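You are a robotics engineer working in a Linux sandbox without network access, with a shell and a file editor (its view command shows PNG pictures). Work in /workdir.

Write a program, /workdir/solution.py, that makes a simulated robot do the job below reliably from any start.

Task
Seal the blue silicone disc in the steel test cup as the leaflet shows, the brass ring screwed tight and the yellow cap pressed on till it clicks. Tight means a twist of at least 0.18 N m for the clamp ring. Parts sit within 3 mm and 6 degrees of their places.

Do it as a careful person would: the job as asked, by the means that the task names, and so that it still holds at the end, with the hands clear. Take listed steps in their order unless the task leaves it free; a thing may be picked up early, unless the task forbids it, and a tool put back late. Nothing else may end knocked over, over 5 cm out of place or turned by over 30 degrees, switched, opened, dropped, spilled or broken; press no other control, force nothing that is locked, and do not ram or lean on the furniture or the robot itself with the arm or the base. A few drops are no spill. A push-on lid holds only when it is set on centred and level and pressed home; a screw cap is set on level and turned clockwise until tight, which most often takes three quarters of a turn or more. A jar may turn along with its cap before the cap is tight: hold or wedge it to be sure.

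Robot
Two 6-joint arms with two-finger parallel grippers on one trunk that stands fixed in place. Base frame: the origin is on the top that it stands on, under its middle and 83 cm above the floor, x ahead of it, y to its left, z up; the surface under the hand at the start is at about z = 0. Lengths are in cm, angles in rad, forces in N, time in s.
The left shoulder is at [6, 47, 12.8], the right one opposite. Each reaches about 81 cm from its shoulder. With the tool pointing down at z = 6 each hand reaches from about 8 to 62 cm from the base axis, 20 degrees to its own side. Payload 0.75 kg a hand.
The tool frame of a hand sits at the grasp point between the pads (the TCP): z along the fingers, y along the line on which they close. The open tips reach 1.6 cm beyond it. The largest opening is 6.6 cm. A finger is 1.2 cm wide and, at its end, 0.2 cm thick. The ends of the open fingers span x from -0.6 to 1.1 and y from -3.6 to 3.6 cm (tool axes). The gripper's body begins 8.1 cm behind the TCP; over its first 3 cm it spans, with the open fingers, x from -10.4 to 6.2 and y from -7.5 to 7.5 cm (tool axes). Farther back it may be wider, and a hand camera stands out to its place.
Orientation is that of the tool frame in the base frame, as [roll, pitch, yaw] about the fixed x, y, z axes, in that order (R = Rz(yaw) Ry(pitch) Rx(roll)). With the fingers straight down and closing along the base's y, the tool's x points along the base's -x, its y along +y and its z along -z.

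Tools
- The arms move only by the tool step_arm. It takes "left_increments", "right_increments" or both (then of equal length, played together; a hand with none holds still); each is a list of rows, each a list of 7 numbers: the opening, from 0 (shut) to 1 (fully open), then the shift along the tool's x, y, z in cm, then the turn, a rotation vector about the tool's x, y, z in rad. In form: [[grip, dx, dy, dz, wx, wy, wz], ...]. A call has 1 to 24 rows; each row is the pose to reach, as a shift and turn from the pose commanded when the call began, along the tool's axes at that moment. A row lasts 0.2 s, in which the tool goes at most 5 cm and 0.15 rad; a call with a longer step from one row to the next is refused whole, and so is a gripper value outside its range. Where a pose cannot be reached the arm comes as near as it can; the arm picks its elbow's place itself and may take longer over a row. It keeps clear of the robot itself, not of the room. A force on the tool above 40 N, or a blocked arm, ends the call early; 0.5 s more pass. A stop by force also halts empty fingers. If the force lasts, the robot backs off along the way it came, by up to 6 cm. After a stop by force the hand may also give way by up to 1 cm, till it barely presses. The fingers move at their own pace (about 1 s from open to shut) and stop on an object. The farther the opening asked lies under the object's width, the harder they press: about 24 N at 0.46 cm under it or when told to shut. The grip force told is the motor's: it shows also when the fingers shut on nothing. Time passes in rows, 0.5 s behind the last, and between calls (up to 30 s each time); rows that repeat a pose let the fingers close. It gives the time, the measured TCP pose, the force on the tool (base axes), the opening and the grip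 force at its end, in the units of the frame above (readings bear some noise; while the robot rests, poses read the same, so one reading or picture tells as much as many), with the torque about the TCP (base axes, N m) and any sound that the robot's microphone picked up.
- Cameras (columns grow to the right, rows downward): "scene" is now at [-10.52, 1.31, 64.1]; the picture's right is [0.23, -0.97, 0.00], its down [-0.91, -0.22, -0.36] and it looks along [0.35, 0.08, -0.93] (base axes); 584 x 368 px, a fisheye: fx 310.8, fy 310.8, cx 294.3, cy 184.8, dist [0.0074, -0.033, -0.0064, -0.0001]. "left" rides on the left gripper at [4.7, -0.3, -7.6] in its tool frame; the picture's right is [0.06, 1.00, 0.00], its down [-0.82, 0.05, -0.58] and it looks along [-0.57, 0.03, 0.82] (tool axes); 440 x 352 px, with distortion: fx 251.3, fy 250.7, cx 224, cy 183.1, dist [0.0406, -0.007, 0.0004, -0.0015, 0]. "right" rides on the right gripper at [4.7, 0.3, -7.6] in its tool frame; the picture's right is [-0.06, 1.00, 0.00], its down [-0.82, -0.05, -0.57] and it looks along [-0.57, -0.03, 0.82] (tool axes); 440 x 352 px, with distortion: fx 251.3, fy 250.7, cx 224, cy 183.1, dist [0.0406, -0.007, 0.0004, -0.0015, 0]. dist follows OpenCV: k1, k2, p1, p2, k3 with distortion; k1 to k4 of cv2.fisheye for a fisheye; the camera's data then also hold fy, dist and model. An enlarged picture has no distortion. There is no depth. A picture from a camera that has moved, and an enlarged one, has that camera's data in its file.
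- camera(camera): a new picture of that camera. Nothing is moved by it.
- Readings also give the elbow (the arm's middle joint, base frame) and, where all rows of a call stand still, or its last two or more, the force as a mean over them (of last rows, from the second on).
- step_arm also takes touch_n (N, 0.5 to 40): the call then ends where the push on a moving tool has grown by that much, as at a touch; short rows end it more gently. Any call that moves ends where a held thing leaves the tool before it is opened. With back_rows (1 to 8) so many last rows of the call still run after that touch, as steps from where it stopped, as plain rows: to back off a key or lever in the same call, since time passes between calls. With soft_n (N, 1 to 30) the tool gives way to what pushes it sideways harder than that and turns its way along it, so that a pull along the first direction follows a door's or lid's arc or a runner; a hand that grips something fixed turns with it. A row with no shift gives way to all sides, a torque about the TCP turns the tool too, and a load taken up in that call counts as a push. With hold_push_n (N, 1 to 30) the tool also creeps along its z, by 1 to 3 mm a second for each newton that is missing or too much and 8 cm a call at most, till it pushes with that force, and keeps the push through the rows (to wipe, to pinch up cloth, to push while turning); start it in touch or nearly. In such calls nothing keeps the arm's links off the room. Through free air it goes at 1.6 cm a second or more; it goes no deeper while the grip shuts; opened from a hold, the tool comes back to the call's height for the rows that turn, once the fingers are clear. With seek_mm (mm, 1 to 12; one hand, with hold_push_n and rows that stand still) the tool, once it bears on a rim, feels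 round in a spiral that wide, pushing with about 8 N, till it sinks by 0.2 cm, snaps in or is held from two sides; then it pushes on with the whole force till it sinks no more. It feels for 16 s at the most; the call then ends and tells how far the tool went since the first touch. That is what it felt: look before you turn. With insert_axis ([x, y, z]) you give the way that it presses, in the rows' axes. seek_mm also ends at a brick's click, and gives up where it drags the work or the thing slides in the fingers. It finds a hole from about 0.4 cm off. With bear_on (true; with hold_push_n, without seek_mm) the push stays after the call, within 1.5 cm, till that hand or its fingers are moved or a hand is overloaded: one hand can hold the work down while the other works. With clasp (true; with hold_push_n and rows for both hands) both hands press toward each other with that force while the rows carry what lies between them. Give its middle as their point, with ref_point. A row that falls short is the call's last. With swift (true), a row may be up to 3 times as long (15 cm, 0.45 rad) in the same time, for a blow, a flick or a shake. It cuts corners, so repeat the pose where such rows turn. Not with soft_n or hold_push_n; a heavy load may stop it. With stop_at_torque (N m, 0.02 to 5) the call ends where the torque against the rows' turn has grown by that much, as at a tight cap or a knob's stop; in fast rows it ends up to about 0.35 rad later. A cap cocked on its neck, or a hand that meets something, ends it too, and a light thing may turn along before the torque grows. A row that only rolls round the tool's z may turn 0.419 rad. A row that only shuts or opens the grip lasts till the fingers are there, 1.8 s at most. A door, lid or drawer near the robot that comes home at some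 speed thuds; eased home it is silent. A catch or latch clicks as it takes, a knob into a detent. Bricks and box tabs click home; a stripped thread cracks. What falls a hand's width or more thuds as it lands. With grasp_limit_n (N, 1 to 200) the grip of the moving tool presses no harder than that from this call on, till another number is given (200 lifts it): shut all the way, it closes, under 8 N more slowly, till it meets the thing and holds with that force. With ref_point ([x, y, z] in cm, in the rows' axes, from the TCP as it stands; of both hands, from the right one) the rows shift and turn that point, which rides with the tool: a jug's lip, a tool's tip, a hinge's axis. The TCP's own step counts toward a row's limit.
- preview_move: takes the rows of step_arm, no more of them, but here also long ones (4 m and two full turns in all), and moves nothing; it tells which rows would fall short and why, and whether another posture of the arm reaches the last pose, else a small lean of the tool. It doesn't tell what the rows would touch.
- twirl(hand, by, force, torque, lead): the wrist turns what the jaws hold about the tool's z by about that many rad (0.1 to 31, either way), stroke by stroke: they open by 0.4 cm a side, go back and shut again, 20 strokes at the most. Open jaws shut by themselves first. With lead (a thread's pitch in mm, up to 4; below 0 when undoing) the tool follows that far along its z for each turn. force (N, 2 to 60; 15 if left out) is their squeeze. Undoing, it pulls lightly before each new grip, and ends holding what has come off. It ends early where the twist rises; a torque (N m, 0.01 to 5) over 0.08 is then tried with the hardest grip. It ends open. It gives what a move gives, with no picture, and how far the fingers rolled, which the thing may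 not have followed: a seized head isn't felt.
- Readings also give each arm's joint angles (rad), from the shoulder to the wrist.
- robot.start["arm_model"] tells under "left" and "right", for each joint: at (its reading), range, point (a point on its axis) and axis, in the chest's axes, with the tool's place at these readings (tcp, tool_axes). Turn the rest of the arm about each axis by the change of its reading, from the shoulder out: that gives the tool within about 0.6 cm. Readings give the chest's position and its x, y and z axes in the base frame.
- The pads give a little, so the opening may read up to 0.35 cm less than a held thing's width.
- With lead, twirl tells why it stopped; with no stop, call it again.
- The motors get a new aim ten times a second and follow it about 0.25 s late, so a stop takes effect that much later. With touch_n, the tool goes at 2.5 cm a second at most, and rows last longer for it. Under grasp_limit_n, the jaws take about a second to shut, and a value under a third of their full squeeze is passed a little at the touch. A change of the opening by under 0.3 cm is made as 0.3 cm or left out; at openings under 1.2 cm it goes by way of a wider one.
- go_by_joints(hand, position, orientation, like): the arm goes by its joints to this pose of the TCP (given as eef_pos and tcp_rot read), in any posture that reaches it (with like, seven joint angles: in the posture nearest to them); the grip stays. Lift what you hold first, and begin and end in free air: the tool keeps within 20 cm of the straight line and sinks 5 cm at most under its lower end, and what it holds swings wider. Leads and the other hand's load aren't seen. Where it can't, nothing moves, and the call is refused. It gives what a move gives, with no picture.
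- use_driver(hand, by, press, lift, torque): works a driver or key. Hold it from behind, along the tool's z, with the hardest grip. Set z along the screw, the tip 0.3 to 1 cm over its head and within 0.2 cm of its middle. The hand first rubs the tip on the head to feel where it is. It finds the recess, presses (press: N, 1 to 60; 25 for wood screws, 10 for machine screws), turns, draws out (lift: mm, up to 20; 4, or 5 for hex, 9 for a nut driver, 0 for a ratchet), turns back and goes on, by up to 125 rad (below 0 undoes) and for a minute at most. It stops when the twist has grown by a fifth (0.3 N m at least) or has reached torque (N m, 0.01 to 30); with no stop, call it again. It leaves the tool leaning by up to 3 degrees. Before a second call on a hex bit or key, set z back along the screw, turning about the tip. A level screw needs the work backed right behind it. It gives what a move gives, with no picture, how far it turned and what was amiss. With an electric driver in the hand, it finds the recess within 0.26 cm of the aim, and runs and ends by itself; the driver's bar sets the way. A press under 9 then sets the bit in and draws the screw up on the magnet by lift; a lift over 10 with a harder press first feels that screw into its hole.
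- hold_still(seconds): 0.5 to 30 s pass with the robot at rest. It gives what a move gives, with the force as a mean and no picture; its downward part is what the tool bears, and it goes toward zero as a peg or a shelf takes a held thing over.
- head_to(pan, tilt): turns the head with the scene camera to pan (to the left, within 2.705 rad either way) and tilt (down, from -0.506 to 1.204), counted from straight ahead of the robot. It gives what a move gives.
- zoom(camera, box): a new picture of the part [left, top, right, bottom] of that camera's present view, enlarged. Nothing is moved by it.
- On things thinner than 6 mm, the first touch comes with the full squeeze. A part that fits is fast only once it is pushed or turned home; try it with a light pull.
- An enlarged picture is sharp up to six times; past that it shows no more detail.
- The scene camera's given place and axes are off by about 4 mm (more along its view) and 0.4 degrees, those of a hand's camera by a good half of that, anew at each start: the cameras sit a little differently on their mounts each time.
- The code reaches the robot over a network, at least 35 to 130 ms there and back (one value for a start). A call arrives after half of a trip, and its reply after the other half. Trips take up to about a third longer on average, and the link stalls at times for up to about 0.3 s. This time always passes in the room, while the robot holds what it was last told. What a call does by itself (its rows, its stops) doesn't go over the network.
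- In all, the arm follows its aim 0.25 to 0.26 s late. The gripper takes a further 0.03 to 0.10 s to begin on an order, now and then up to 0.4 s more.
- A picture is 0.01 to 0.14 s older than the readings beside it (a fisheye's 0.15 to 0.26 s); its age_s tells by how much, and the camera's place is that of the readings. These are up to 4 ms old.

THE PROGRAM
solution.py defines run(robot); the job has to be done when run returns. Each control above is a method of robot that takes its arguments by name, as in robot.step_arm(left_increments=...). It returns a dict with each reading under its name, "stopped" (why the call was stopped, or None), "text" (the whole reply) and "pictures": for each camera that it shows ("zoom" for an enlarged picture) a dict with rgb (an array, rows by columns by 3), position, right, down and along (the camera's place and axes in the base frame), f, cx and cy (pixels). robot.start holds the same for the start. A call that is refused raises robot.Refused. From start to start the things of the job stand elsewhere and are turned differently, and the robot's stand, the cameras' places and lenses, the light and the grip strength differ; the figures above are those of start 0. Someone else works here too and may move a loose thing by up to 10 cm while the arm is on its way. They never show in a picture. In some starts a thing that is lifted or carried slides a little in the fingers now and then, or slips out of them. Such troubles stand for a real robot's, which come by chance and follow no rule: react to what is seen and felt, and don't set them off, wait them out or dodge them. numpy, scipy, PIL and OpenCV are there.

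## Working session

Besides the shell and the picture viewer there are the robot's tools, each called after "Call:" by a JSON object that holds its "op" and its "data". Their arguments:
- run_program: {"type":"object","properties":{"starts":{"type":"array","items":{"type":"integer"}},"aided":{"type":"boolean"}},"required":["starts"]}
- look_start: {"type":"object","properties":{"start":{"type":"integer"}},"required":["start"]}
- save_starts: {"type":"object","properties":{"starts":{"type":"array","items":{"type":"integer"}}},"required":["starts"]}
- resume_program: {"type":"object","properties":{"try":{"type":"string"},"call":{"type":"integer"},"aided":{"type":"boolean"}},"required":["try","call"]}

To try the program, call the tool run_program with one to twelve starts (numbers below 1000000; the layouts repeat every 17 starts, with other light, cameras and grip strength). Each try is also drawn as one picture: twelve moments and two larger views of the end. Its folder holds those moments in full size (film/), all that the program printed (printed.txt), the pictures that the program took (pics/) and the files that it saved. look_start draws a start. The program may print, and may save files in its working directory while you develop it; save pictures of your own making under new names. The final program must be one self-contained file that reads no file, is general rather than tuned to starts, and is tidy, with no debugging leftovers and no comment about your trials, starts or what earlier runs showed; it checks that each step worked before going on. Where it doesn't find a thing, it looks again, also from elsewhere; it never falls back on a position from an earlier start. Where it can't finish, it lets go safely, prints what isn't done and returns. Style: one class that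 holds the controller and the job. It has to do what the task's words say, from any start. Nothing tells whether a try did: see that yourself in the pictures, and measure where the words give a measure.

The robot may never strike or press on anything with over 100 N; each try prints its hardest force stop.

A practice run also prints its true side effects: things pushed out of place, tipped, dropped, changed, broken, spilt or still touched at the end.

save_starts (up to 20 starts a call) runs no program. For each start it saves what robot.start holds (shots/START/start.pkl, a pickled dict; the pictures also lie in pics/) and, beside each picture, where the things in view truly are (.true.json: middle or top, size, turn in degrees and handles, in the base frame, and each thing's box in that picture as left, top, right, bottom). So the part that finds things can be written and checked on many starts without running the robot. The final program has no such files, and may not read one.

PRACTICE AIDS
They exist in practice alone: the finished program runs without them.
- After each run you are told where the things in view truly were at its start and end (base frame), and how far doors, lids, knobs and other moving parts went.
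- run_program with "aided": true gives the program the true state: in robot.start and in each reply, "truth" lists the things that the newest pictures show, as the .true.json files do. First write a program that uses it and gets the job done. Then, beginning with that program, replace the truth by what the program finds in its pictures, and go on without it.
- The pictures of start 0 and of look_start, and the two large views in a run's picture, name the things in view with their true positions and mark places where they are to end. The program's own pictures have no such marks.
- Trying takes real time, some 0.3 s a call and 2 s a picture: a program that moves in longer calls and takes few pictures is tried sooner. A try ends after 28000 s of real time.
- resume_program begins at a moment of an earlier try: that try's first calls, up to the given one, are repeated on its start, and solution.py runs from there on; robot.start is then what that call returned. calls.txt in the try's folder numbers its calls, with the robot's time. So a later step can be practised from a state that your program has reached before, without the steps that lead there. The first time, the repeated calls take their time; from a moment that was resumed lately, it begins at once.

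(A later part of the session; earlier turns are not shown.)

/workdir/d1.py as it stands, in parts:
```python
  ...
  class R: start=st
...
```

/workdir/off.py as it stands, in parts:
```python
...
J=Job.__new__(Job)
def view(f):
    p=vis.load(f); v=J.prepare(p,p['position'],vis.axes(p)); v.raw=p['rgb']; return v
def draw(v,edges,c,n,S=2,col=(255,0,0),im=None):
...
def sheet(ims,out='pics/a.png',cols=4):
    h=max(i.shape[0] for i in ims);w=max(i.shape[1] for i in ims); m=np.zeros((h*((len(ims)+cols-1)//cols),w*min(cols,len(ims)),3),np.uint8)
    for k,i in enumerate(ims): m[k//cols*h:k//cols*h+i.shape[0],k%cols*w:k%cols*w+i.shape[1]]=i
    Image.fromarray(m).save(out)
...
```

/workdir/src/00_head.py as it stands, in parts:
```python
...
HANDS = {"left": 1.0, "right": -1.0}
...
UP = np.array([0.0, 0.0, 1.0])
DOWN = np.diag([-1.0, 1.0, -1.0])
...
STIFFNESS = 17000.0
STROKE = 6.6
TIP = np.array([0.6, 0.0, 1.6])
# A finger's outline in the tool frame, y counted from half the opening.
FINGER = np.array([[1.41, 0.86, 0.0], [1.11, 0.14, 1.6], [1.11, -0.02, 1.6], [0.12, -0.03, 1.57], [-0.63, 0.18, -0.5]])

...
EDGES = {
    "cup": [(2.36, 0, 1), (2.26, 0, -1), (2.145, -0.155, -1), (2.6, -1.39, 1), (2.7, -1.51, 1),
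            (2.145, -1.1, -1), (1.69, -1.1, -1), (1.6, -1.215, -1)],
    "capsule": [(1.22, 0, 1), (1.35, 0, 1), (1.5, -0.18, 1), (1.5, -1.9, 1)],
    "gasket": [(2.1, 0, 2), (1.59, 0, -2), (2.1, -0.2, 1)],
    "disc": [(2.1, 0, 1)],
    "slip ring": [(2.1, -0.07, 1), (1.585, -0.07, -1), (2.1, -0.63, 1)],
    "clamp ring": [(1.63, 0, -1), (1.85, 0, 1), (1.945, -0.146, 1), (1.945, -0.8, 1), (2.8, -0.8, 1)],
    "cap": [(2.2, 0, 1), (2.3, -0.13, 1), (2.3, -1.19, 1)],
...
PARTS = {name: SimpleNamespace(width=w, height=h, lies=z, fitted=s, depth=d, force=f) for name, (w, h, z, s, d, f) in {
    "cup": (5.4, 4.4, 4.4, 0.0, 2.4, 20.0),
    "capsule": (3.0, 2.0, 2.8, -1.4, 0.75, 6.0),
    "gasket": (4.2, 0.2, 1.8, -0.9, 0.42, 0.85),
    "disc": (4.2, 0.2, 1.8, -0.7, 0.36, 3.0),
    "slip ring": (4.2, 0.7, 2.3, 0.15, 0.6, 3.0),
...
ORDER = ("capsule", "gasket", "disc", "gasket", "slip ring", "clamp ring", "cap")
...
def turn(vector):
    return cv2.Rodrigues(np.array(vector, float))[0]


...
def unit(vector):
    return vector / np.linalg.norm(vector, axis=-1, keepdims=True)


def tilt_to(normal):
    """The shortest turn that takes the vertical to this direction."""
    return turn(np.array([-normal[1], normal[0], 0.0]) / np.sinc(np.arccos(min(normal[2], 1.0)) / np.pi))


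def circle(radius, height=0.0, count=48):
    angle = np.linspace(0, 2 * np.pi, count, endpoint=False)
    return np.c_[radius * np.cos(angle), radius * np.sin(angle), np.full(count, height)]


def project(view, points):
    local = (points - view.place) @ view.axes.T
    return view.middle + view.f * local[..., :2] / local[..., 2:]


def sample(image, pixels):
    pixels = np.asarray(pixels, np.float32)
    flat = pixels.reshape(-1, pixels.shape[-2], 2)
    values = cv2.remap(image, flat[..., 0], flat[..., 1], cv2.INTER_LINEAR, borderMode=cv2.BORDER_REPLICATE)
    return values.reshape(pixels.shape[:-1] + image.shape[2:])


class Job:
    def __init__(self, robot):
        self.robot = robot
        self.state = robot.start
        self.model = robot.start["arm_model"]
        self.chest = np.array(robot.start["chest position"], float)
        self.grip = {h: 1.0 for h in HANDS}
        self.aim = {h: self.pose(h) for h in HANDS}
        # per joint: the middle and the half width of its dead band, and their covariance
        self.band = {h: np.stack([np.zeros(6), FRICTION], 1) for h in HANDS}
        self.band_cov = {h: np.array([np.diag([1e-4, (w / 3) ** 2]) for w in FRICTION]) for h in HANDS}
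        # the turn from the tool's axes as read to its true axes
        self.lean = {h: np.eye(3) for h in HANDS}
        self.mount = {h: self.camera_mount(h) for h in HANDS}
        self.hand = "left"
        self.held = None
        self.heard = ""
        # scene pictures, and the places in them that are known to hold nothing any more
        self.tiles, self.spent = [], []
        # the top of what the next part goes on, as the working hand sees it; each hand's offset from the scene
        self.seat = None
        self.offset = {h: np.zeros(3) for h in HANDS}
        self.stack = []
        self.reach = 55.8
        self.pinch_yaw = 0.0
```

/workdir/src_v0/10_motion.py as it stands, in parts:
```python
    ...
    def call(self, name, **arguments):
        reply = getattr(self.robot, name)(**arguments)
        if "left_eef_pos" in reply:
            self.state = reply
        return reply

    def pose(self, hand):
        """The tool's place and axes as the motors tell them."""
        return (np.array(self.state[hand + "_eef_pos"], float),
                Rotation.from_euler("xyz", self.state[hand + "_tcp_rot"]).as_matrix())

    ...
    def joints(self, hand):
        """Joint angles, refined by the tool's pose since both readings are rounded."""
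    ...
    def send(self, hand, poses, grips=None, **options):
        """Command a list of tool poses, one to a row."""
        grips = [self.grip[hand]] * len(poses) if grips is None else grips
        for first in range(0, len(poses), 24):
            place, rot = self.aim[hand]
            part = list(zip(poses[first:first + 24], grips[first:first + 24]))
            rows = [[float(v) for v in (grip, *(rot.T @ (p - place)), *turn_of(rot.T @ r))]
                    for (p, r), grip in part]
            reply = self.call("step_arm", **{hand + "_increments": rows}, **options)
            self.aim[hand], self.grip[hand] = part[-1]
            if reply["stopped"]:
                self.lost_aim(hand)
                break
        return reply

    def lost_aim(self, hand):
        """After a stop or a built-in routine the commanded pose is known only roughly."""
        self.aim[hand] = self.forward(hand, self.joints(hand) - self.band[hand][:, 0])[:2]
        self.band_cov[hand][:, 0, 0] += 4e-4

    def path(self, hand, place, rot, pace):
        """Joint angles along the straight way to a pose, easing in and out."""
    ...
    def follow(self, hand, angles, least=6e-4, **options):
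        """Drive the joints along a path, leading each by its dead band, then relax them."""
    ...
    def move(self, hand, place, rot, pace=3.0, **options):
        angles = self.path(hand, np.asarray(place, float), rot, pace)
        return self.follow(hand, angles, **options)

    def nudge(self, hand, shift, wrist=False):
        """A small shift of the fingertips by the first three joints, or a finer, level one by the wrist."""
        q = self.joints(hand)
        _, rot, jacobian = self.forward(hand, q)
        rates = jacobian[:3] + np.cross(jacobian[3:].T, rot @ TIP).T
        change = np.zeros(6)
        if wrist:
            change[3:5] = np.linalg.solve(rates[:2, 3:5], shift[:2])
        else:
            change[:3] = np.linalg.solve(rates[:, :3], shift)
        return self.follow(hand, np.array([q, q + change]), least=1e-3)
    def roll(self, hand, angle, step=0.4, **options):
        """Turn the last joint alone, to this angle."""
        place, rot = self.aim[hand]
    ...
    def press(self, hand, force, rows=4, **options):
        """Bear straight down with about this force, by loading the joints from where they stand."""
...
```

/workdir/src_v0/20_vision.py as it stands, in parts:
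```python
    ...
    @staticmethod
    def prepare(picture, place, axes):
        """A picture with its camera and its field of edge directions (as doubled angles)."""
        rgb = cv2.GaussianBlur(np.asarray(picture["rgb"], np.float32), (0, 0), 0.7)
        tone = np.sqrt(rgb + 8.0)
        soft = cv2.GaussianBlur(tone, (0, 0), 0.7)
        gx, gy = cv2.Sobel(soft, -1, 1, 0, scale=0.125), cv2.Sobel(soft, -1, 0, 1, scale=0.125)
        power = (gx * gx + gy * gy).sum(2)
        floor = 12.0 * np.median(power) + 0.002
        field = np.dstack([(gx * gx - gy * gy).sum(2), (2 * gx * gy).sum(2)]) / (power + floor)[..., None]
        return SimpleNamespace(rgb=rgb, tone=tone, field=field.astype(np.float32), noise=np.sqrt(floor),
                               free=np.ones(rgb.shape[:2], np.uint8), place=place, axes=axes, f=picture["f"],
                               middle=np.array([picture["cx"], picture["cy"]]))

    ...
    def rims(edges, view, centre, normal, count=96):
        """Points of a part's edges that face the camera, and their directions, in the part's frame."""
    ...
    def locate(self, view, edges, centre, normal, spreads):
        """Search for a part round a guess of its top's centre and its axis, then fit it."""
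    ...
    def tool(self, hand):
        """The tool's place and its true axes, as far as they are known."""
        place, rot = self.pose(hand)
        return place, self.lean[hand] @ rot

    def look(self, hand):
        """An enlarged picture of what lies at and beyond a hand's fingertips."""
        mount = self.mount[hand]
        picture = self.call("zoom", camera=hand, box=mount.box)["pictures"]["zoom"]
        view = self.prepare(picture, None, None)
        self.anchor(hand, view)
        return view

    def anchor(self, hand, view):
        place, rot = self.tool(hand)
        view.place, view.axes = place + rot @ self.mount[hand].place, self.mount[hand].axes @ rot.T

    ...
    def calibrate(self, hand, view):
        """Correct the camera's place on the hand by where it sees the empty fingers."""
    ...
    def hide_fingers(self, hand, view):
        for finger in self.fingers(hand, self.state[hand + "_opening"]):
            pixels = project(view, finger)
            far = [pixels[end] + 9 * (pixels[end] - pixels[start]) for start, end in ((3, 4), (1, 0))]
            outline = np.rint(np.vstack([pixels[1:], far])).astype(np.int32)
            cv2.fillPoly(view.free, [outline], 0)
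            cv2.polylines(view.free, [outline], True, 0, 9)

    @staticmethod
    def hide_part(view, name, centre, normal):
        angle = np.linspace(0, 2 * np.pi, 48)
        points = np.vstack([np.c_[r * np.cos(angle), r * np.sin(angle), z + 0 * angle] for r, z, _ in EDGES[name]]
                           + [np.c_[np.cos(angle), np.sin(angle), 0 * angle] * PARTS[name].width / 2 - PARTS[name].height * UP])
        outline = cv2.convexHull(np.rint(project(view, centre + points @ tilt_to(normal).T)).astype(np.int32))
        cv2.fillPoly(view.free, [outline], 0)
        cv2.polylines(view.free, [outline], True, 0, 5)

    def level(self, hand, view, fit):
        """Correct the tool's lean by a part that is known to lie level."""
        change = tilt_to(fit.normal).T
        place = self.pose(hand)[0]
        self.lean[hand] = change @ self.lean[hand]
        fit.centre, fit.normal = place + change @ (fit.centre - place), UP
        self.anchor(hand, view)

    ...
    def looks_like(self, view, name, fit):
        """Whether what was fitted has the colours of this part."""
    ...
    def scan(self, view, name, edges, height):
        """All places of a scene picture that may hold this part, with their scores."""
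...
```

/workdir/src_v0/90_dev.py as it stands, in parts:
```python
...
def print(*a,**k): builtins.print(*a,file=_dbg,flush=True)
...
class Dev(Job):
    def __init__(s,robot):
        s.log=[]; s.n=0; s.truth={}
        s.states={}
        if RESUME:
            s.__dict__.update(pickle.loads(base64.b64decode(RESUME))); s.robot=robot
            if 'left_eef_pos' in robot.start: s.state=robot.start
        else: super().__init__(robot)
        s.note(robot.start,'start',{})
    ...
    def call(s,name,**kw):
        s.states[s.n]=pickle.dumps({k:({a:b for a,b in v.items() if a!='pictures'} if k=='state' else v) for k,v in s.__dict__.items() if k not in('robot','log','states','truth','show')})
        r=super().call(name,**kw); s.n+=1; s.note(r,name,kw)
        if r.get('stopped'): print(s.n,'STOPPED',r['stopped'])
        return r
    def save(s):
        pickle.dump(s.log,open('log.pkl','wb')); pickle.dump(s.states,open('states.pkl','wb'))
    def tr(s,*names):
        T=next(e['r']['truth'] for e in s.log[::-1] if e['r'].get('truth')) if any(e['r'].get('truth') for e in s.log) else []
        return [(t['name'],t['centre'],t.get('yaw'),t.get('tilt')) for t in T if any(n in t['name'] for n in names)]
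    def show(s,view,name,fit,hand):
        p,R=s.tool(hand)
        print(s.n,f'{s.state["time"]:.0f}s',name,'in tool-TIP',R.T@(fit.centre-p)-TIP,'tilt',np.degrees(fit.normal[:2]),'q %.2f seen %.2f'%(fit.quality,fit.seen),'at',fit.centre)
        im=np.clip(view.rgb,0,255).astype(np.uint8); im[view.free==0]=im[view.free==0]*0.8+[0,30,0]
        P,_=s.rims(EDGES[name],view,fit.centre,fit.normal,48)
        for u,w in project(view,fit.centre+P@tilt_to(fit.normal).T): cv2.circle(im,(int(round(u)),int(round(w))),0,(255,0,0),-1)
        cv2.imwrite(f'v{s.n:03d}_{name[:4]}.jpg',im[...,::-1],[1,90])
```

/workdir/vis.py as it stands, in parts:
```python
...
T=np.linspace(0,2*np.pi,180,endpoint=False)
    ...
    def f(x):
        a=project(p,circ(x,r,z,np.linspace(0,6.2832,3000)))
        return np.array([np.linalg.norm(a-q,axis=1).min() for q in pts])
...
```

```bash
cd /workdir && python3 - <<'E'
s=open('src/10_motion.py').read()
s=s.replace('''            if reply["stopped"]:
                self.lost_aim(hand)
                break
''','''            if "commanded pose" in (reply["stopped"] or ""):
                self.lost_aim(hand)
                break
''').replace('"""After a stop or a built-in routine the commanded pose is known only roughly."""','"""After a stop the commanded pose is known only roughly."""')
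s=s.replace('''        angles = self.path(hand, np.asarray(place, float), rot, pace)
        return self.follow(hand, angles, **options)
''','''        angles = self.path(hand, np.asarray(place, float), rot, pace)
        if angles is None:
            self.reach -= 1.5
            raise RuntimeError(f"the {hand} hand can't reach {np.round(place)}")
        stopped = self.follow(hand, angles, **options)["stopped"]
        if stopped:
            raise RuntimeError(stopped)
''').replace('''least=1e-3)
    def roll''','''least=1e-3)

    def roll''')
s=s.rstrip()+'\n\n'
open('src/10_motion.py','w').write(s)
E
cat > src/25_search.py <<'E'
    # ------------------------------------------------------- finding things

    def see(self, name, centre, normal, spreads, edges=None):
        """Look for a part near a place through the working hand's camera."""
        view = self.look(self.hand)
        if self.held is None and self.mount[self.hand].quality < 0.95:
            self.calibrate(self.hand, view)
        self.hide_fingers(self.hand, view)
        return view, self.identify(view, name, centre, normal, spreads, edges)

    def identify(self, view, name, centre, normal, spreads, edges=None):
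        fit = self.locate(view, edges or EDGES[name], centre, normal, spreads)
        fit.found = fit.quality > 0.45 and self.looks_like(view, name, fit)
        return fit

    def see_held(self, spreads=(0.1, 0.1, 0.04)):
        """Measure anew how the part sits in the fingers."""
        place, rot = self.tool(self.hand)
        guess = self.held.name, place + rot @ self.held.centre, rot @ self.held.normal
        view, fit = self.see(*guess, spreads)
        if not fit.found or fit.quality < 0.6:
            fit = max(fit, self.identify(view, *guess, (0.3, 0.2, 0.15)), key=lambda f: (f.found, f.quality))
        centre = rot.T @ (fit.centre - place)
        gone = self.state[self.hand + "_opening"] < PARTS[self.held.name].width - 1.0
        if gone or not fit.found or centre[2] > TIP[2] + 0.05:
            name, self.held = self.held.name, None
            raise RuntimeError(f"the {name} is not in the fingers")
        self.held.centre, self.held.normal = centre, rot.T @ fit.normal
        return view, fit

    def seat_model(self):
        """What the next part goes on: its name, the edges that show, and the height of its top."""
        if "clamp ring" in self.stack:
            return "clamp ring", EDGES["clamp ring"], PARTS["cup"].height + PARTS["clamp ring"].fitted
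        hidden = (1, 2) if "slip ring" in self.stack else ()
        return "cup", [edge for k, edge in enumerate(EDGES["cup"]) if k not in hidden], PARTS["cup"].height

    def survey(self, effort):
        """Picture the table with the arms out of the way; with more effort, from other places too."""
        for hand in HANDS:
            self.park(hand)
        self.call("head_to", pan=(0.0, 0.4, -0.4)[effort % 3], tilt=1.2)
        scene = self.call("camera", camera="scene")["pictures"]["scene"]
        targets = [(20, 16), (20, -17)] + [(8, 0), (34, 0), (28, -28), (28, 28)] * (effort > 0)
        self.tiles, self.spent = [], []
        for x, y in targets:
            ray = np.array([scene[k] for k in ("right", "down", "along")]) @ np.subtract([x, y, 2], scene["position"])
            middle = scene["f"] * np.arctan2(np.hypot(*ray[:2]), ray[2]) * unit(ray[:2]) + [scene["cx"], scene["cy"]]
            half = 0.335 * scene["f"]
            middle = np.clip(middle, half, np.array(scene["rgb"].shape[1::-1]) - half)
            self.tiles.append(self.enlarge("scene", [*(middle - half), *(middle + half)]))
        for hand, side in HANDS.items() if effort > 1 else ():
            self.move(hand, [15, 18 * side, 20], DOWN)
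            view = self.enlarge(hand, [0, 0, *self.robot.start["pictures"][hand]["rgb"].shape[1::-1]])
            self.anchor(hand, view)
            self.hide_fingers(hand, view)
            view.place = view.place - self.offset[hand]
            self.tiles.append(view)
            self.park(hand)

    def find(self, name, edges, height, least):
        """The top of a part in the scene, looking again where the pictures at hand don't show it."""
        for effort in range(4):
            if effort or not self.tiles:
                self.survey(effort)
            found = [(score, centre) for view in self.tiles for score, centre in self.scan(view, name, edges, height)
                     if score > least - 0.07 * effort and all(np.hypot(*(centre - s)[:2]) > 3.2 for s in self.spent)]
            if found:
                return max(found, key=lambda candidate: candidate[0])[1]
        raise RuntimeError(f"the {name} is nowhere to be seen")

    def find_seat(self):
        name, edges, height = self.seat_model()
        if name == "cup":
            edges = [edges[0], edges[-1], (2.7, -4.3, 1)]
        self.spent = [place for place in self.spent if place[2] < height]
        centre = self.find(name, edges, height, 0.72 if name == "cup" else 0.55)
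        self.spent.append(centre)
        return centre

    def find_part(self, name):
        return self.find(name, EDGES[name], PARTS[name].lies, 0.55 if name == "clamp ring" else 0.84)

    def free_spot(self, cup):
        """A bare place on the table where both hands can work on the cup."""
        x, y = np.meshgrid(np.arange(8.0, 36.0, 0.2), np.arange(-15.0, 15.0, 0.2), indexing="ij")
        ground = np.dstack([x, y, 0 * x + 0.4])
        busy = np.zeros(x.shape, bool)
        for view in self.tiles[:2]:
            view = SimpleNamespace(**{**vars(view), "free": view.free.copy()})
            self.hide_part(view, "cup", cup, UP, margin=15)
            edges = np.linalg.norm(cv2.blur(view.field, (3, 3)), axis=2) * view.free
            edges[[0, -1]] = edges[:, [0, -1]] = 0
            busy |= sample(edges, project(view, ground)) > 0.6
        room = 0.2 * cv2.distanceTransform(np.uint8(~busy), cv2.DIST_L2, 5)
        stretch = np.hypot(x - SHOULDER[0], np.abs(y) + SHOULDER[1])
        score = np.minimum(room, 4.2) * 3 + np.minimum(room, 7.0) * 0.5 - 0.1 * stretch
        score -= np.maximum(stretch - 53.0, 0) + 2 * np.maximum(TRUNK_ROOM + 1.5 - x, 0)
        best = np.unravel_index(score.argmax(), score.shape)
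        if room[best] < 3.2:
            raise RuntimeError("there is no free place for the cup")
        return np.array([x[best], y[best], cup[2]])

E
cat > src/30_skills.py <<'E'
    # ---------------------------------------------------------------- skills

    def tip(self):
        place, rot = self.tool(self.hand)
        return place + rot @ TIP

    def go(self, tip, rot=None, pace=3.0):
        """Take the working hand's fingertips to a place, with the tool's true axes as given."""
        rot = self.tool(self.hand)[1] if rot is None else rot
        self.move(self.hand, tip - rot @ TIP, self.lean[self.hand].T @ rot, pace)

    def rise(self):
        """Go straight up till the fingers and their load clear everything; returns that height."""
        high = self.offset[self.hand][2] + self.seat_model()[2] + 2.0
        if self.held:
            part = PARTS[self.held.name]
            high += max(part.height - part.depth, 0.0)
        if self.tip()[2] < high - 0.6:
            self.go(np.r_[self.tip()[:2], high], pace=1.5)
        return high

    def travel(self, tip, rot=DOWN):
        high = self.rise()
        self.go(np.r_[tip[:2], max(high, tip[2])], rot, pace=2.2 if self.held else 3.5)
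        if tip[2] < high - 0.3:
            self.go(tip, rot, pace=1.5)

    def park(self, hand):
        place = np.array([22.0, 35.0 * HANDS[hand], 25.0])
        if np.linalg.norm(self.pose(hand)[0] - place) > 3.0:
            if hand == self.hand:
                self.rise()
            self.move(hand, place, DOWN, 4.0)

    def settle(self, tip, sideways, upward, tries=8):
        """Nudge the fingertips till the readings put them at a place."""
        for _ in range(tries):
            miss = tip - self.tip()
            aside = np.hypot(*miss[:2])
            if aside < sideways and abs(miss[2]) < upward:
                break
            self.nudge(self.hand, miss, wrist=aside < 0.3 and abs(miss[2]) < upward)

    def jaws(self, opening, force=200.0, rows=1):
        grips = [float(np.clip(opening / STROKE, 0, 1))] * rows
        self.send(self.hand, [self.aim[self.hand]] * rows, grips, grasp_limit_n=force)

    def feel(self, reading, count=3):
        """The mean of a reading of the working hand while it stands still."""
        return np.mean([self.send(self.hand, [self.aim[self.hand]])[f"{self.hand}_{reading}"]
                        for _ in range(count)], axis=0)

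    def use(self, hand):
        """Make this the working hand, with the other one out of its way."""
        if hand != self.hand:
            self.park(self.hand)
            self.hand, self.seat = hand, None

    def visit_seat(self):
        """Find the cup with the working hand, and level that hand by it."""
        guess = self.find_seat()
        name, edges, height = self.seat_model()
        if self.held:
            self.seat = guess + self.offset[self.hand]
            return
        self.grip[self.hand] = 1.0
        centre = guess + self.offset[self.hand]
        rot = self.grasp_axes(name, guess, UP)
        for above, spreads in ((4.5, (0.9, 0.5, 0.05)), (2.5, (0.3, 0.2, 0.015))):
            self.travel(centre + above * UP, rot)
            view, fit = self.see(name, centre, UP, spreads, edges)
            if not fit.found or fit.normal[2] < np.cos(0.17):
                raise RuntimeError(f"the {name} is not where it was seen")
            self.level(self.hand, view, fit)
            centre = fit.centre
        self.seat, self.offset[self.hand] = centre, centre - guess

    def grasp_axes(self, name, centre, normal):
        """The tool's axes for taking a part: square to it, closing level, clear of the cup and the trunk."""
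        def cost(rot):
            body = centre + np.array([[6.8, 0, 0], [-9.8, 0, 0], [0, 7.5, 0], [0, -7.5, 0]]) @ rot.T
            crowding = np.maximum(6.5 - np.hypot(*body.T[:2]), 0).max()
            if self.seat is not None and np.hypot(*(self.seat - centre)[:2]) > 3.0:
                fingers = centre + np.outer([-5.0, -3.0, 3.0, 5.0], rot[:, 1])
                crowding += np.maximum(5.5 - np.hypot(*(fingers - self.seat).T[:2]), 0).max()
            return crowding + 10.0 * abs(rot[2, 1]) + 0.5 * np.arccos(np.clip(rot[1, 1], -1, 1))

        return min((tilt_to(normal) @ turn(np.radians(yaw) * UP) @ DOWN for yaw in range(-90, 91, 10)), key=cost)

    def approach(self, name, guess):
        """Hover over a part; returns its fit and the tool's axes for taking it."""
        self.grip[self.hand] = min((PARTS[name].width + 1.2) / STROKE, 1.0)
        rot = self.grasp_axes(name, guess, UP)
        self.travel(guess + 4.0 * UP, rot)
        leaning = name in ("clamp ring", "cap")
        view, fit = self.see(name, guess, UP, (0.7, 0.5, 0.1 if leaning else 0.015))
        if not fit.found or fit.quality < 0.6:
            fit = max(fit, self.identify(view, name, guess - UP, UP, (1.2, 0.7, 0.12)), key=lambda f: (f.found, f.quality))
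        for above in (1.6, 0.8) if leaning else (0.8,):
            if not fit.found:
                break
            normal = fit.normal if fit.normal[2] < np.cos(0.06) else UP
            rot = self.grasp_axes(name, fit.centre, normal)
            self.go(fit.centre + above * normal, rot, pace=1.5)
            fit = self.see(name, fit.centre, fit.normal, (0.25, 0.15, 0.03 if leaning else 0.015))[1]
        if not fit.found:
            raise RuntimeError(f"the {name} is not where it was seen")
        return fit, rot

    def straddle(self, name, fit, rot, back=0.0):
        """Bring the open fingers round a part, by what the hand's camera sees of it."""
        offset = rot @ [back, 0.0, PARTS[name].depth]
        allowed = np.array([0.15, 0.08, 0.08]) * (1.0 if PARTS[name].height < 1.0 else 1.5)
        self.go(fit.centre + offset, rot, pace=0.7)
        for _ in range(4):
            self.settle(fit.centre + offset, allowed[1], 0.75 * allowed[2])
            fit = self.see(name, fit.centre, -rot[:, 2], (0.15, 0.1, 0.015))[1]
            if not fit.found:
                raise RuntimeError(f"the {name} is not between the fingers")
            if (np.abs(rot.T @ (fit.centre + offset - self.tip())) < allowed).all():
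                break
        return fit

    def pinch(self, part):
        """Close on a soft part by its width, again and again, till the grip is light yet sure."""
        for squeeze, limit in ((0.0, 200.0), (0.04, 200.0), (0.0, 200.0), (0.04, 200.0), (0.1, 1.0)):
            self.jaws(part.width + 0.6)
            self.jaws(part.width - squeeze, limit, rows=2)
            force = self.state[self.hand + "_finger_force"]
            if 0.05 < force < part.force + 0.3 and 0.2 < self.feel("finger_force") < part.force:
                return True
        return False

    def pick(self, name, guess):
        part = PARTS[name]
        fit, square = self.approach(name, guess)
        for attempt in range(8 if part.force < 1 else 3):
            rot = square @ turn(self.pinch_yaw * (part.force < 1) * UP)
            fit = self.straddle(name, fit, rot, 0.4 if name == "clamp ring" else 0.0)
            if part.force >= 1:
                self.jaws(0.0, part.force, rows=8)
            if part.force >= 1 or self.pinch(part):
                place, axes = self.tool(self.hand)
                before = axes.T @ (fit.centre - place) * [1, 0, 1]
                self.held = SimpleNamespace(name=name, centre=before, normal=axes.T @ fit.normal)
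                self.go(self.tip() - 0.5 * rot[:, 2], rot, pace=0.5)
                try:
                    self.see_held((0.1, 0.2, 0.03))
                    if self.held.centre[2] - before[2] < 0.5 * part.depth:
                        return
                except RuntimeError:
                    pass
            self.held = None
            self.jaws(part.width + 1.1, rows=2)
            if part.force < 1:
                self.pinch_yaw = (self.pinch_yaw + 0.147 + 0.196) % 0.393 - 0.196
        raise RuntimeError(f"the {name} doesn't stay in the fingers")

    def upright(self):
        """The tool's axes that hold the part level."""
        normal = DOWN @ self.held.normal
        return DOWN if normal[2] > np.cos(0.045) else tilt_to(normal).T @ DOWN

    def align(self, gap, allowed):
        """Hold the part over its seat, with its underside, or else the fingertips, this far above it."""
        part = PARTS[self.held.name]
        name, edges, _ = self.seat_model()
        rot = self.upright()

        def goal(gap):
            top = rot @ (self.held.centre - TIP)
            return self.seat + np.r_[-top[:2], max(gap, 0.15) if part.height < 1 else gap + part.height - top[2]]

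        self.travel(goal(2.2), rot)
        for attempt in range(8):
            view, held = self.see_held()
            self.hide_part(view, self.held.name, held.centre, held.normal)
            spreads = (0.15, 0.06, 0.008) if attempt else (0.45, 0.15, 0.008)
            fit = self.identify(view, name, self.seat, UP, spreads, edges)
            if fit.found and fit.seen > 0.15:
                self.seat = fit.centre
            elif not attempt:
                raise RuntimeError(f"the {name} is not where it was seen")
            miss = np.r_[(self.seat - held.centre)[:2], goal(gap)[2] - self.tip()[2]]
            if np.hypot(*miss[:2]) < allowed * (1 + 0.1 * attempt) and abs(miss[2]) < 0.15:
                return
            if abs(miss[2]) > 0.4:
                rot = self.upright()
                self.go(goal(gap + (0.4 if not attempt else 0.0)), rot, pace=0.8)
            self.settle(goal(gap), 0.8 * allowed, 0.12)
        raise RuntimeError(f"the {self.held.name} can't be centred")

    def let_go(self, margin=0.7):
        self.jaws(PARTS[self.held.name].width + margin, rows=3)
        self.held = None

E
cat > src/40_job.py <<'E'
    # --------------------------------------------------------------- the job

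    def set_cup(self):
        """Move the cup if it stands where the hands can't both work on it."""
        cup = self.find_seat()
        if cup[0] > TRUNK_ROOM and np.hypot(cup[0] - SHOULDER[0], abs(cup[1]) + SHOULDER[1]) < self.reach:
            return
        if "clamp ring" in self.stack:
            return
        spot = self.free_spot(cup)
        self.use("left" if cup[1] > 0 else "right")
        self.visit_seat()
        self.pick("cup", self.seat)
        self.seat, self.tiles = spot + self.offset[self.hand], []
        self.put_cup_down()

    def put_cup_down(self):
        self.travel(self.seat + (3.0 - PARTS["cup"].depth) * UP)
        self.see_held()
        rot = self.upright()
        self.go(self.seat - rot @ (self.held.centre - TIP) - 0.3 * UP, rot, pace=0.6)
        self.let_go(1.2)
        self.seat = None
        self.rise()

    def fetch(self, name):
        if self.seat is None:
            self.set_cup()
        place = self.find_part(name)
        self.use("left" if place[1] > 0 else "right")
        if self.seat is None:
            self.visit_seat()
        self.spent.append(place)
        self.pick(name, place + self.offset[self.hand])

    def inspect(self, name):
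        """Look into the cup: the fit of this part there, and whether it lies in its place."""
        self.grip[self.hand] = 1.0
        self.travel(self.seat + 2.2 * UP)
        seat, edges, _ = self.seat_model()
        view, fit = self.see(seat, self.seat, UP, (0.2, 0.1, 0.01), edges[:1] + edges[-2:])
        if not fit.found:
            raise RuntimeError(f"the {seat} is not where it was seen")
        self.seat = fit.centre
        place = self.seat + (PARTS[name].fitted - 0.2 * (self.stack.count(name) > 0) * -2) * UP
        part = self.identify(view, name, place, UP, (0.12, 0.2, 0.08))
        miss = part.centre - place
        part.seated = part.found and np.hypot(*miss[:2]) < 0.2 and abs(miss[2]) < 0.25 and part.normal[2] > np.cos(0.08)
        return part

    def drop_in(self, name):
        self.align(0.15 if PARTS[name].height < 1 else -1.0, 0.07)
        self.let_go()
        if not self.inspect(name).seated:
            print("NOT SEATED")

    def regrip(self):
        """Let go of the clamp ring, wind the wrist back and take the ring again."""
        self.press(self.hand, 0.0, rows=2)
        self.jaws(5.8)
        self.held = None
        place, rot = self.tool(self.hand)
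        centre = place + rot[:, 2] * (TIP[2] - 0.8)
        self.go(self.tip() + 0.9 * UP, pace=0.6)
        self.roll(self.hand, -2.9)
        fit = self.see("clamp ring", centre, UP, (0.3, 0.15, 0.02))[1]
        if not fit.found:
            raise RuntimeError("the clamp ring is not on the cup")
        rot = self.tool(self.hand)[1]
        rot = tilt_to(-rot[:, 2]).T @ rot
        goal = fit.centre + rot @ [0.45, 0.0, 0.6]
        self.go(goal, rot, pace=0.5)
        self.settle(goal, 0.1, 0.15)
        self.jaws(0.0)
        return fit

    def screw_on(self, name):
        self.align(0.4, 0.07)
        self.go(self.tip() - 0.85 * UP, pace=0.4)
        self.press(self.hand, 5.0)
        running = []
        for stroke in range(10):
            if stroke:
                ring = self.regrip()
                print("RING over rim", ring.centre - self.seat)
            self.press(self.hand, 12.0)
            start = self.joints(self.hand)[5]
            reply = self.roll(self.hand, 3.0, 0.25, stop_at_torque=0.12)
            twist = self.feel("wrist_torque")[2]
            print("STROKE", self.joints(self.hand)[5] - start, twist, self.state[self.hand + "_force"])
            if not reply["stopped"] and twist < min(running, default=0.2) + 0.1:
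                running.append(twist)
                continue
            for force in (18.0, 22.0):
                self.press(self.hand, force)
                self.roll(self.hand, min(self.joints(self.hand)[5] + 0.2, 3.04), 0.04)
                twist = self.feel("wrist_torque")[2]
                print("CONFIRM", twist, running, self.state[self.hand + "_force"])
                if twist > min(running, default=0.2) + 0.22:
                    self.press(self.hand, 0.0, rows=2)
                    self.jaws(5.8)
                    self.held = None
                    place, rot = self.tool(self.hand)
                    self.seat = place + rot[:, 2] * (TIP[2] - 0.8)
                    self.go(self.seat + 2.2 * UP, pace=1.0)
                    self.go(self.seat + 2.2 * UP, DOWN)
                    self.seat = self.see(name, self.seat, UP, (0.3, 0.15, 0.015))[1].centre
                    return
        raise RuntimeError("the clamp ring doesn't come tight")

    def press_on(self, name):
        self.align(0.3, 0.08)
        self.heard = ""
        self.go(self.tip() - 0.7 * UP, pace=0.4)
        self.jaws(0.0)
        for force in (6.0, 12.0, 17.0, 21.0):
            self.press(self.hand, force)
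            print("PRESS", self.state[self.hand + "_force"], self.heard)
            if self.heard:
                break
        self.press(self.hand, 0.0, rows=2)
        self.let_go(1.2)
        self.go(self.seat + 2.6 * UP, pace=1.0)
        print("CAP", self.see(name, self.seat + 0.4 * UP, UP, (0.2, 0.2, 0.04))[1].centre - self.seat)

    def fit_part(self, name):
        """Fetch a part and fit it, starting over from a new look at the table after each setback."""
        for attempt in range(6):
            try:
                if self.held is None:
                    self.fetch(name)
                elif self.held.name == "cup":
                    self.put_cup_down()
                    self.fetch(name)
                elif self.seat is None:
                    self.visit_seat()
                {"clamp ring": self.screw_on, "cap": self.press_on}.get(name, self.drop_in)(name)
                self.stack.append(name)
                return
            except RuntimeError as setback:
                print("SETBACK", setback)
                reason = setback
                self.tiles = []
                if self.held is None or self.held.name != "cup":
                    self.seat = None
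                if self.held is None:
                    self.jaws(STROKE)
        raise reason

    def run(self):
        try:
            for name in ORDER:
                self.fit_part(name)
        except (RuntimeError, self.robot.Refused) as reason:
            print(f"Not fitted: {', '.join(ORDER[len(self.stack):])} ({reason}).")
        for hand in HANDS:
            self.park(hand)
E
python3 - <<'E'
s=open('/workdir/src/00_head.py').read()
s=s.replace('''(2.6, -1.39, 1), (2.7, -1.51, 1),
            (2.145, -1.1, -1), (1.69, -1.1, -1), (1.6, -1.215, -1)],''','''(2.6, -1.39, 1), (2.7, -1.51, 1)],''')
s=s.replace('STROKE = 6.6\n','STROKE = 6.6\nSHOULDER = (6.0, 47.0)\nTRUNK_ROOM = 16.5\n')
open('/workdir/src/00_head.py','w').write(s)
s=open('/workdir/src/20_vision.py').read()
a=s.index('    def look(self'); b=s.index('    def anchor')
s=s[:a]+'''    def enlarge(self, camera, box):
        return self.prepare(self.call("zoom", camera=camera, box=[int(v) for v in box])["pictures"]["zoom"])

    def look(self, hand):
        """An enlarged picture of what lies at and beyond a hand's fingertips."""
        view = self.enlarge(hand, self.mount[hand].box)
        self.anchor(hand, view)
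        return view

'''+s[b:]
s=s.replace('def prepare(picture, place, axes):','def prepare(picture):').replace('''free=np.ones(rgb.shape[:2], np.uint8), place=place, axes=axes, f=picture["f"],
                               middle=np.array([picture["cx"], picture["cy"]]))''','''free=np.ones(rgb.shape[:2], np.uint8), place=np.array(picture["position"]),
                               axes=np.array([picture[k] for k in ("right", "down", "along")]), f=picture["f"],
                               middle=np.array([picture["cx"], picture["cy"]]))''')
a=s.index('    def hide_part'); b=s.index('    def level')
s=s[:a]+'''    def hide_part(view, name, centre, normal, margin=5):
        rings = [circle(radius, height) for radius, height, _ in EDGES[name]]
        points = np.vstack(rings + [circle(rings[-1][0, 0], -PARTS[name].height)])
        outline = cv2.convexHull(np.rint(project(view, centre + points @ tilt_to(normal).T)).astype(np.int32))
        cv2.fillPoly(view.free, [outline], 0)
        cv2.polylines(view.free, [outline], True, 0, margin)

'''+s[b:]
open('/workdir/src/20_vision.py','w').write(s)
s=open('/workdir/off.py').read().replace("J.prepare(p,p['position'],vis.axes(p))","J.prepare(p)")
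open('/workdir/off.py','w').write(s)
s=open('/workdir/src/90_dev.py').read()
a=s.index('    def show')
s=s[:a]+'''    def identify(s,view,name,centre,normal,spreads,edges=None):
        fit=super().identify(view,name,centre,normal,spreads,edges); p,R=s.tool(s.hand)
        print(s.n,f'{s.state["time"]:.0f}s',name,'OK' if fit.found else 'NO','q%.2f s%.2f'%(fit.quality,fit.seen),'tool',R.T@(fit.centre-p)-TIP,'tilt',np.degrees(fit.normal[:2]).round(1),'at',fit.centre,'d',fit.centre-centre)
        s.idents.append(dict(n=s.n,name=name,centre=centre,normal=normal,spreads=spreads,edges=edges,fit=fit,place=view.place,axes=view.axes,free=np.packbits(view.free),hand=s.hand))
        im=np.clip(view.rgb,0,255).astype(np.uint8); im[view.free==0]=im[view.free==0]*0.8+[0,30,0]
        P,_=s.rims(edges or EDGES[name],view,fit.centre,fit.normal,48)
        for u,w in project(view,fit.centre+P@tilt_to(fit.normal).T): cv2.circle(im,(int(round(u)),int(round(w))),0,(255,0,0),-1)
        cv2.imwrite(f'v{s.n:03d}_{name[:4]}.jpg',im[...,::-1],[1,90])
        return fit
    def find(s,name,*a):
        c=super().find(name,*a); print(s.n,'FIND',name,c); return c
    def free_spot(s,*a):
        c=super().free_spot(*a); print(s.n,'SPOT',c); return c
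    def feel(s,reading,count=3):
        v=super().feel(reading,count)
        if 'finger' in reading: print(s.n,' feel %.2f'%v)
        return v
    def jaws(s,o,f=200.,rows=1):
        super().jaws(o,f,rows)
        if o<4.3 : print(s.n,' jaws',round(o,2),f,'->',s.state[s.hand+'_opening'],s.state[s.hand+'_finger_force'])
    def fit_part(s,name):
        print(s.n,'=====',name); super().fit_part(name); print('TRUTH',s.tr('cup',name[:4]))
def run(robot):
    j=Dev(robot)
    try: main(j)
    finally: j.save()
def main(j): j.run()
'''
s=s.replace("s.states={}","s.states={}; s.idents=[]").replace("'truth','show')","'truth','idents','tiles')").replace("; s.robot=robot\n","; s.robot=robot; s.tiles=[]\n").replace("pickle.dump(s.states,open('states.pkl','wb'))","pickle.dump(s.states,open('states.pkl','wb')); pickle.dump(s.idents,open('idents.pkl','wb'))")
open('/workdir/src/90_dev.py','w').write(s)
E
echo > none.py; ./mk.sh none.py; cat > d4.py <<'E'
from d1 import *
ims=[]
for d in sorted(glob.glob('runs/039_*')):
    J.tiles=[view(f'{d}/pics/{f}_zoom') for f in('006','007')]; J.spent=[]; J.stack=[]
    cup=J.find_seat(); s=J.free_spot(cup); print(d,cup,s)
    v=J.tiles[int(s[1]<0)]; im=v.raw.copy(); cv2.polylines(im,[project(v,s*[1,1,0]+circle(2.7)).astype('i')],True,(255,0,0))
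    u=project(v,np.array([20,0,0.])).astype(int); ims.append(cv2.getRectSubPix(im,(260,260),tuple(map(float,u))))
sheet(ims,cols=6)
E
python3 d4.py
```

```text
runs/039_start17 [  2.486 -24.12    4.4  ] [18.  -5.6  4.4]
runs/039_start18 [22.851 -5.836  4.4  ] [18.   4.6  4.4]
runs/039_start19 [22.426 -1.602  4.4  ] [18.  -0.   4.4]
runs/039_start20 [12.058 12.244  4.4  ] [19.4 -2.8  4.4]
runs/039_start22 [17.297  2.589  4.4  ] [25.4 -0.   4.4]
runs/039_start24 [24.781 -5.376  4.4  ] [18.  -0.   4.4]
runs/039_start25 [21.04   4.191  4.4  ] [18.  -0.   4.4]
runs/039_start28 [9.725 2.011 4.4  ] [18.  -4.4  4.4]
runs/039_start29 [26.93  -2.516  4.4  ] [28.8 -0.2  4.4]
runs/039_start31 [8.172 5.901 4.4  ] [30.  -0.   4.4]
runs/039_start32 [14.216  5.428  4.4  ] [22.6 -0.   4.4]
runs/039_start33 [25.659 -3.481  4.4  ] [22.4 -3.4  4.4]
```

View /workdir/pics/a.png

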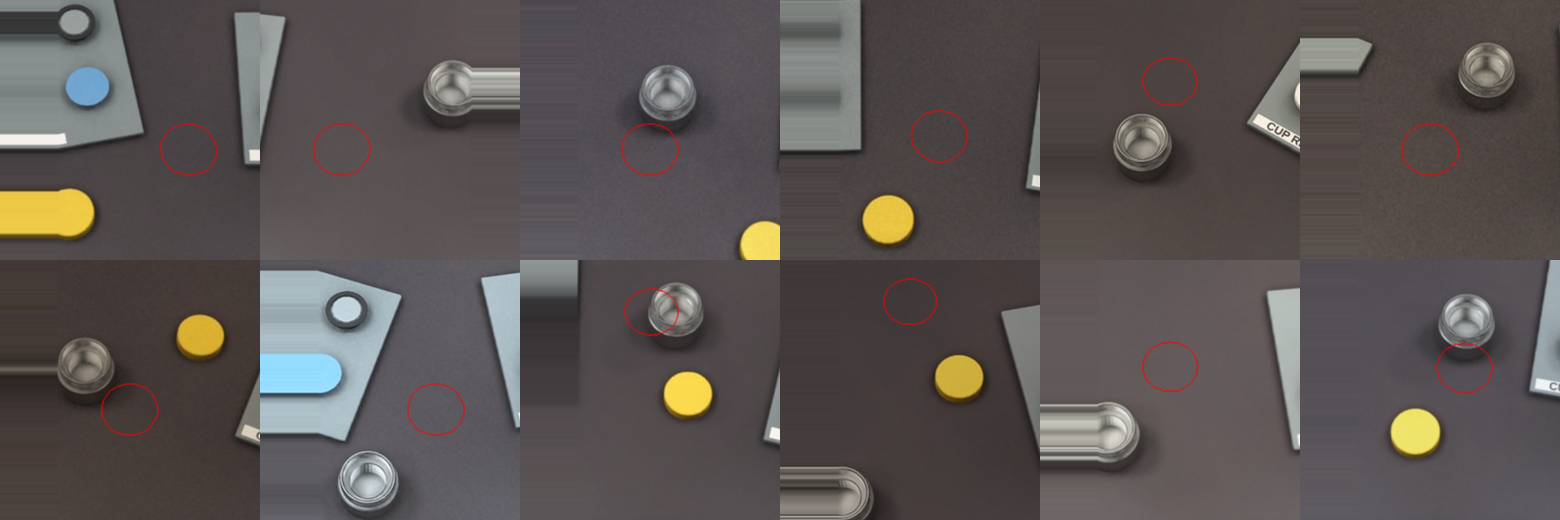

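Call:
{"op": "run_program", "data": {"starts": [28,22], "aided": true}}

```text
start 28: the program ran to its end; ended at 502 s after 334 calls; force stops 0; side effects: vc cap is still touched; picture: runs/040_start28/film.png
truly, at the start (base frame, cm): test cup middle [9.7, 1.7, 2.2], turned 92.0 degrees; desiccant capsule middle [30.8, 11.6, 1.8], turned -109.0 degrees; flat gasket middle [23.7, 14.0, 1.7], turned -109.0 degrees; silicone disc middle [21.1, 6.5, 1.7], turned -109.0 degrees; flat gasket middle [28.2, 4.0, 1.7], turned -109.0 degrees; slip ring middle [21.9, -15.9, 2.0], turned -81.0 degrees; clamp ring middle [36.4, -24.4, 1.6], turned -46.0 degrees; dust cap middle [24.8, -27.2, 1.4], turned -176.0 degrees; parts board middle [25.4, -19.4, 0.9], turned -81.0 degrees; parts board middle [25.2, 9.3, 0.9], turned -109.0 degrees; sealed pad case middle [32.2, -42.5, 1.6], turned -86.0 degrees; parts board middle [27.0, -42.5, 0.4], turned -90.0 degrees; sealed button tin middle [23.5, -42.5, 1.7], turned -97.0 degrees; table sign middle [54.0, 28.0, 5.5], turned -174.0 degrees; leaflet middle [69.3, -10.8, 13.3], turned -107.0 degrees
truly, at the end (base frame, cm): test cup middle [18.0, -4.9, 2.2], turned 98.0 degrees; desiccant capsule middle [18.0, -5.0, 2.0], turned -131.0 degrees; silicone disc middle [18.0, -4.9, 3.6], turned -143.0 degrees; flat gasket middle [18.0, -4.8, 3.8], turned -148.0 degrees; clamp ring middle [18.0, -4.9, 4.6], turned -83.0 degrees; dust cap middle [21.8, -35.8, 23.6], turned -169.0 degrees; sealed button tin middle [23.5, -42.5, 1.7], turned -97.0 degrees; parts board middle [27.0, -42.5, 0.4], turned -90.0 degrees; sealed pad case middle [32.2, -42.5, 1.6], turned -86.0 degrees; parts board middle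 [25.4, -19.4, 0.9], turned -81.0 degrees; parts board middle [25.2, 9.3, 0.9], turned -109.0 degrees; rubber strip middle [35.0, 60.0, 1.9], turned 180.0 degrees; parts board middle [35.0, 60.5, 0.8], turned 180.0 degrees; table sign middle [54.0, 28.0, 5.5], turned -174.0 degrees
truly, parts that move: sixth island drawer slides from 0 (shut) to 360 (open) mm: 0 at the start, 0 to 0 on the way, 0 at the end

start 22: the program ran to its end; ended at 328 s after 257 calls; force stops 0; side effects: none; picture: runs/040_start22/film.png
truly, at the start (base frame, cm): test cup middle [17.4, 2.8, 2.2], turned -23.0 degrees; desiccant capsule middle [28.4, 25.8, 1.8], turned -78.0 degrees; flat gasket middle [21.1, 24.3, 1.7], turned -78.0 degrees; silicone disc middle [22.8, 16.4, 1.7], turned -78.0 degrees; flat gasket middle [30.1, 18.0, 1.7], turned -78.0 degrees; slip ring middle [22.8, -13.9, 2.0], turned -123.0 degrees; clamp ring middle [29.5, -29.3, 1.6], turned 22.0 degrees; dust cap middle [13.7, -24.9, 1.1], turned 28.0 degrees; parts board middle [24.9, 21.0, 0.9], turned -78.0 degrees; parts board middle [23.1, -18.9, 0.9], turned -123.0 degrees; table sign middle [54.0, 28.0, 5.5], turned -174.0 degrees; wiring chart middle [65.0, 42.7, 17.6], turned 180.0 degrees; sealed pad case middle [32.2, -42.5, 1.6], turned -86.0 degrees; parts board middle [27.0, -42.5, 0.4], turned -90.0 degrees; sealed button tin middle [23.5, -42.5, 1.7], turned -97.0 degrees; rubber strip middle [35.0, 60.0, 1.9], turned 180.0 degrees
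truly, at the end (base frame, cm): test cup middle [17.3, 1.4, 2.2], turned -22.0 degrees; desiccant capsule middle [17.2, 1.5, 2.0], turned -81.0 degrees; flat gasket middle [17.3, 1.4, 3.4], turned -80.0 degrees; silicone disc middle [22.8, 16.3, 1.7], turned -78.0 degrees; flat gasket middle [21.8, 8.1, 0.1], turned -62.0 degrees; slip ring middle [22.8, -13.9, 2.0], turned -123.0 degrees; clamp ring middle [29.5, -29.3, 1.6], turned 22.0 degrees; dust cap middle [13.7, -24.9, 1.1], turned 28.0 degrees; sealed button tin middle [23.5, -42.5, 1.7], turned -97.0 degrees; parts board middle [27.0, -42.5, 0.4], turned -90.0 degrees; sealed pad case middle [32.2, -42.5, 1.6], turned -86.0 degrees; parts board middle [24.8, 20.9, 0.9], turned -78.0 degrees; parts board middle [23.1, -18.9, 0.9], turned -123.0 degrees; rubber strip middle [35.0, 60.0, 1.9], turned 180.0 degrees; parts board middle [35.0, 60.5, 0.8], turned 180.0 degrees; table sign middle [54.0, 28.0, 5.5], turned -174.0 degrees
truly, parts that move: sixth island drawer slides from 0 (shut) to 360 (open) mm: 0 at the start, 0 to 0 on the way, 0 at the end
```

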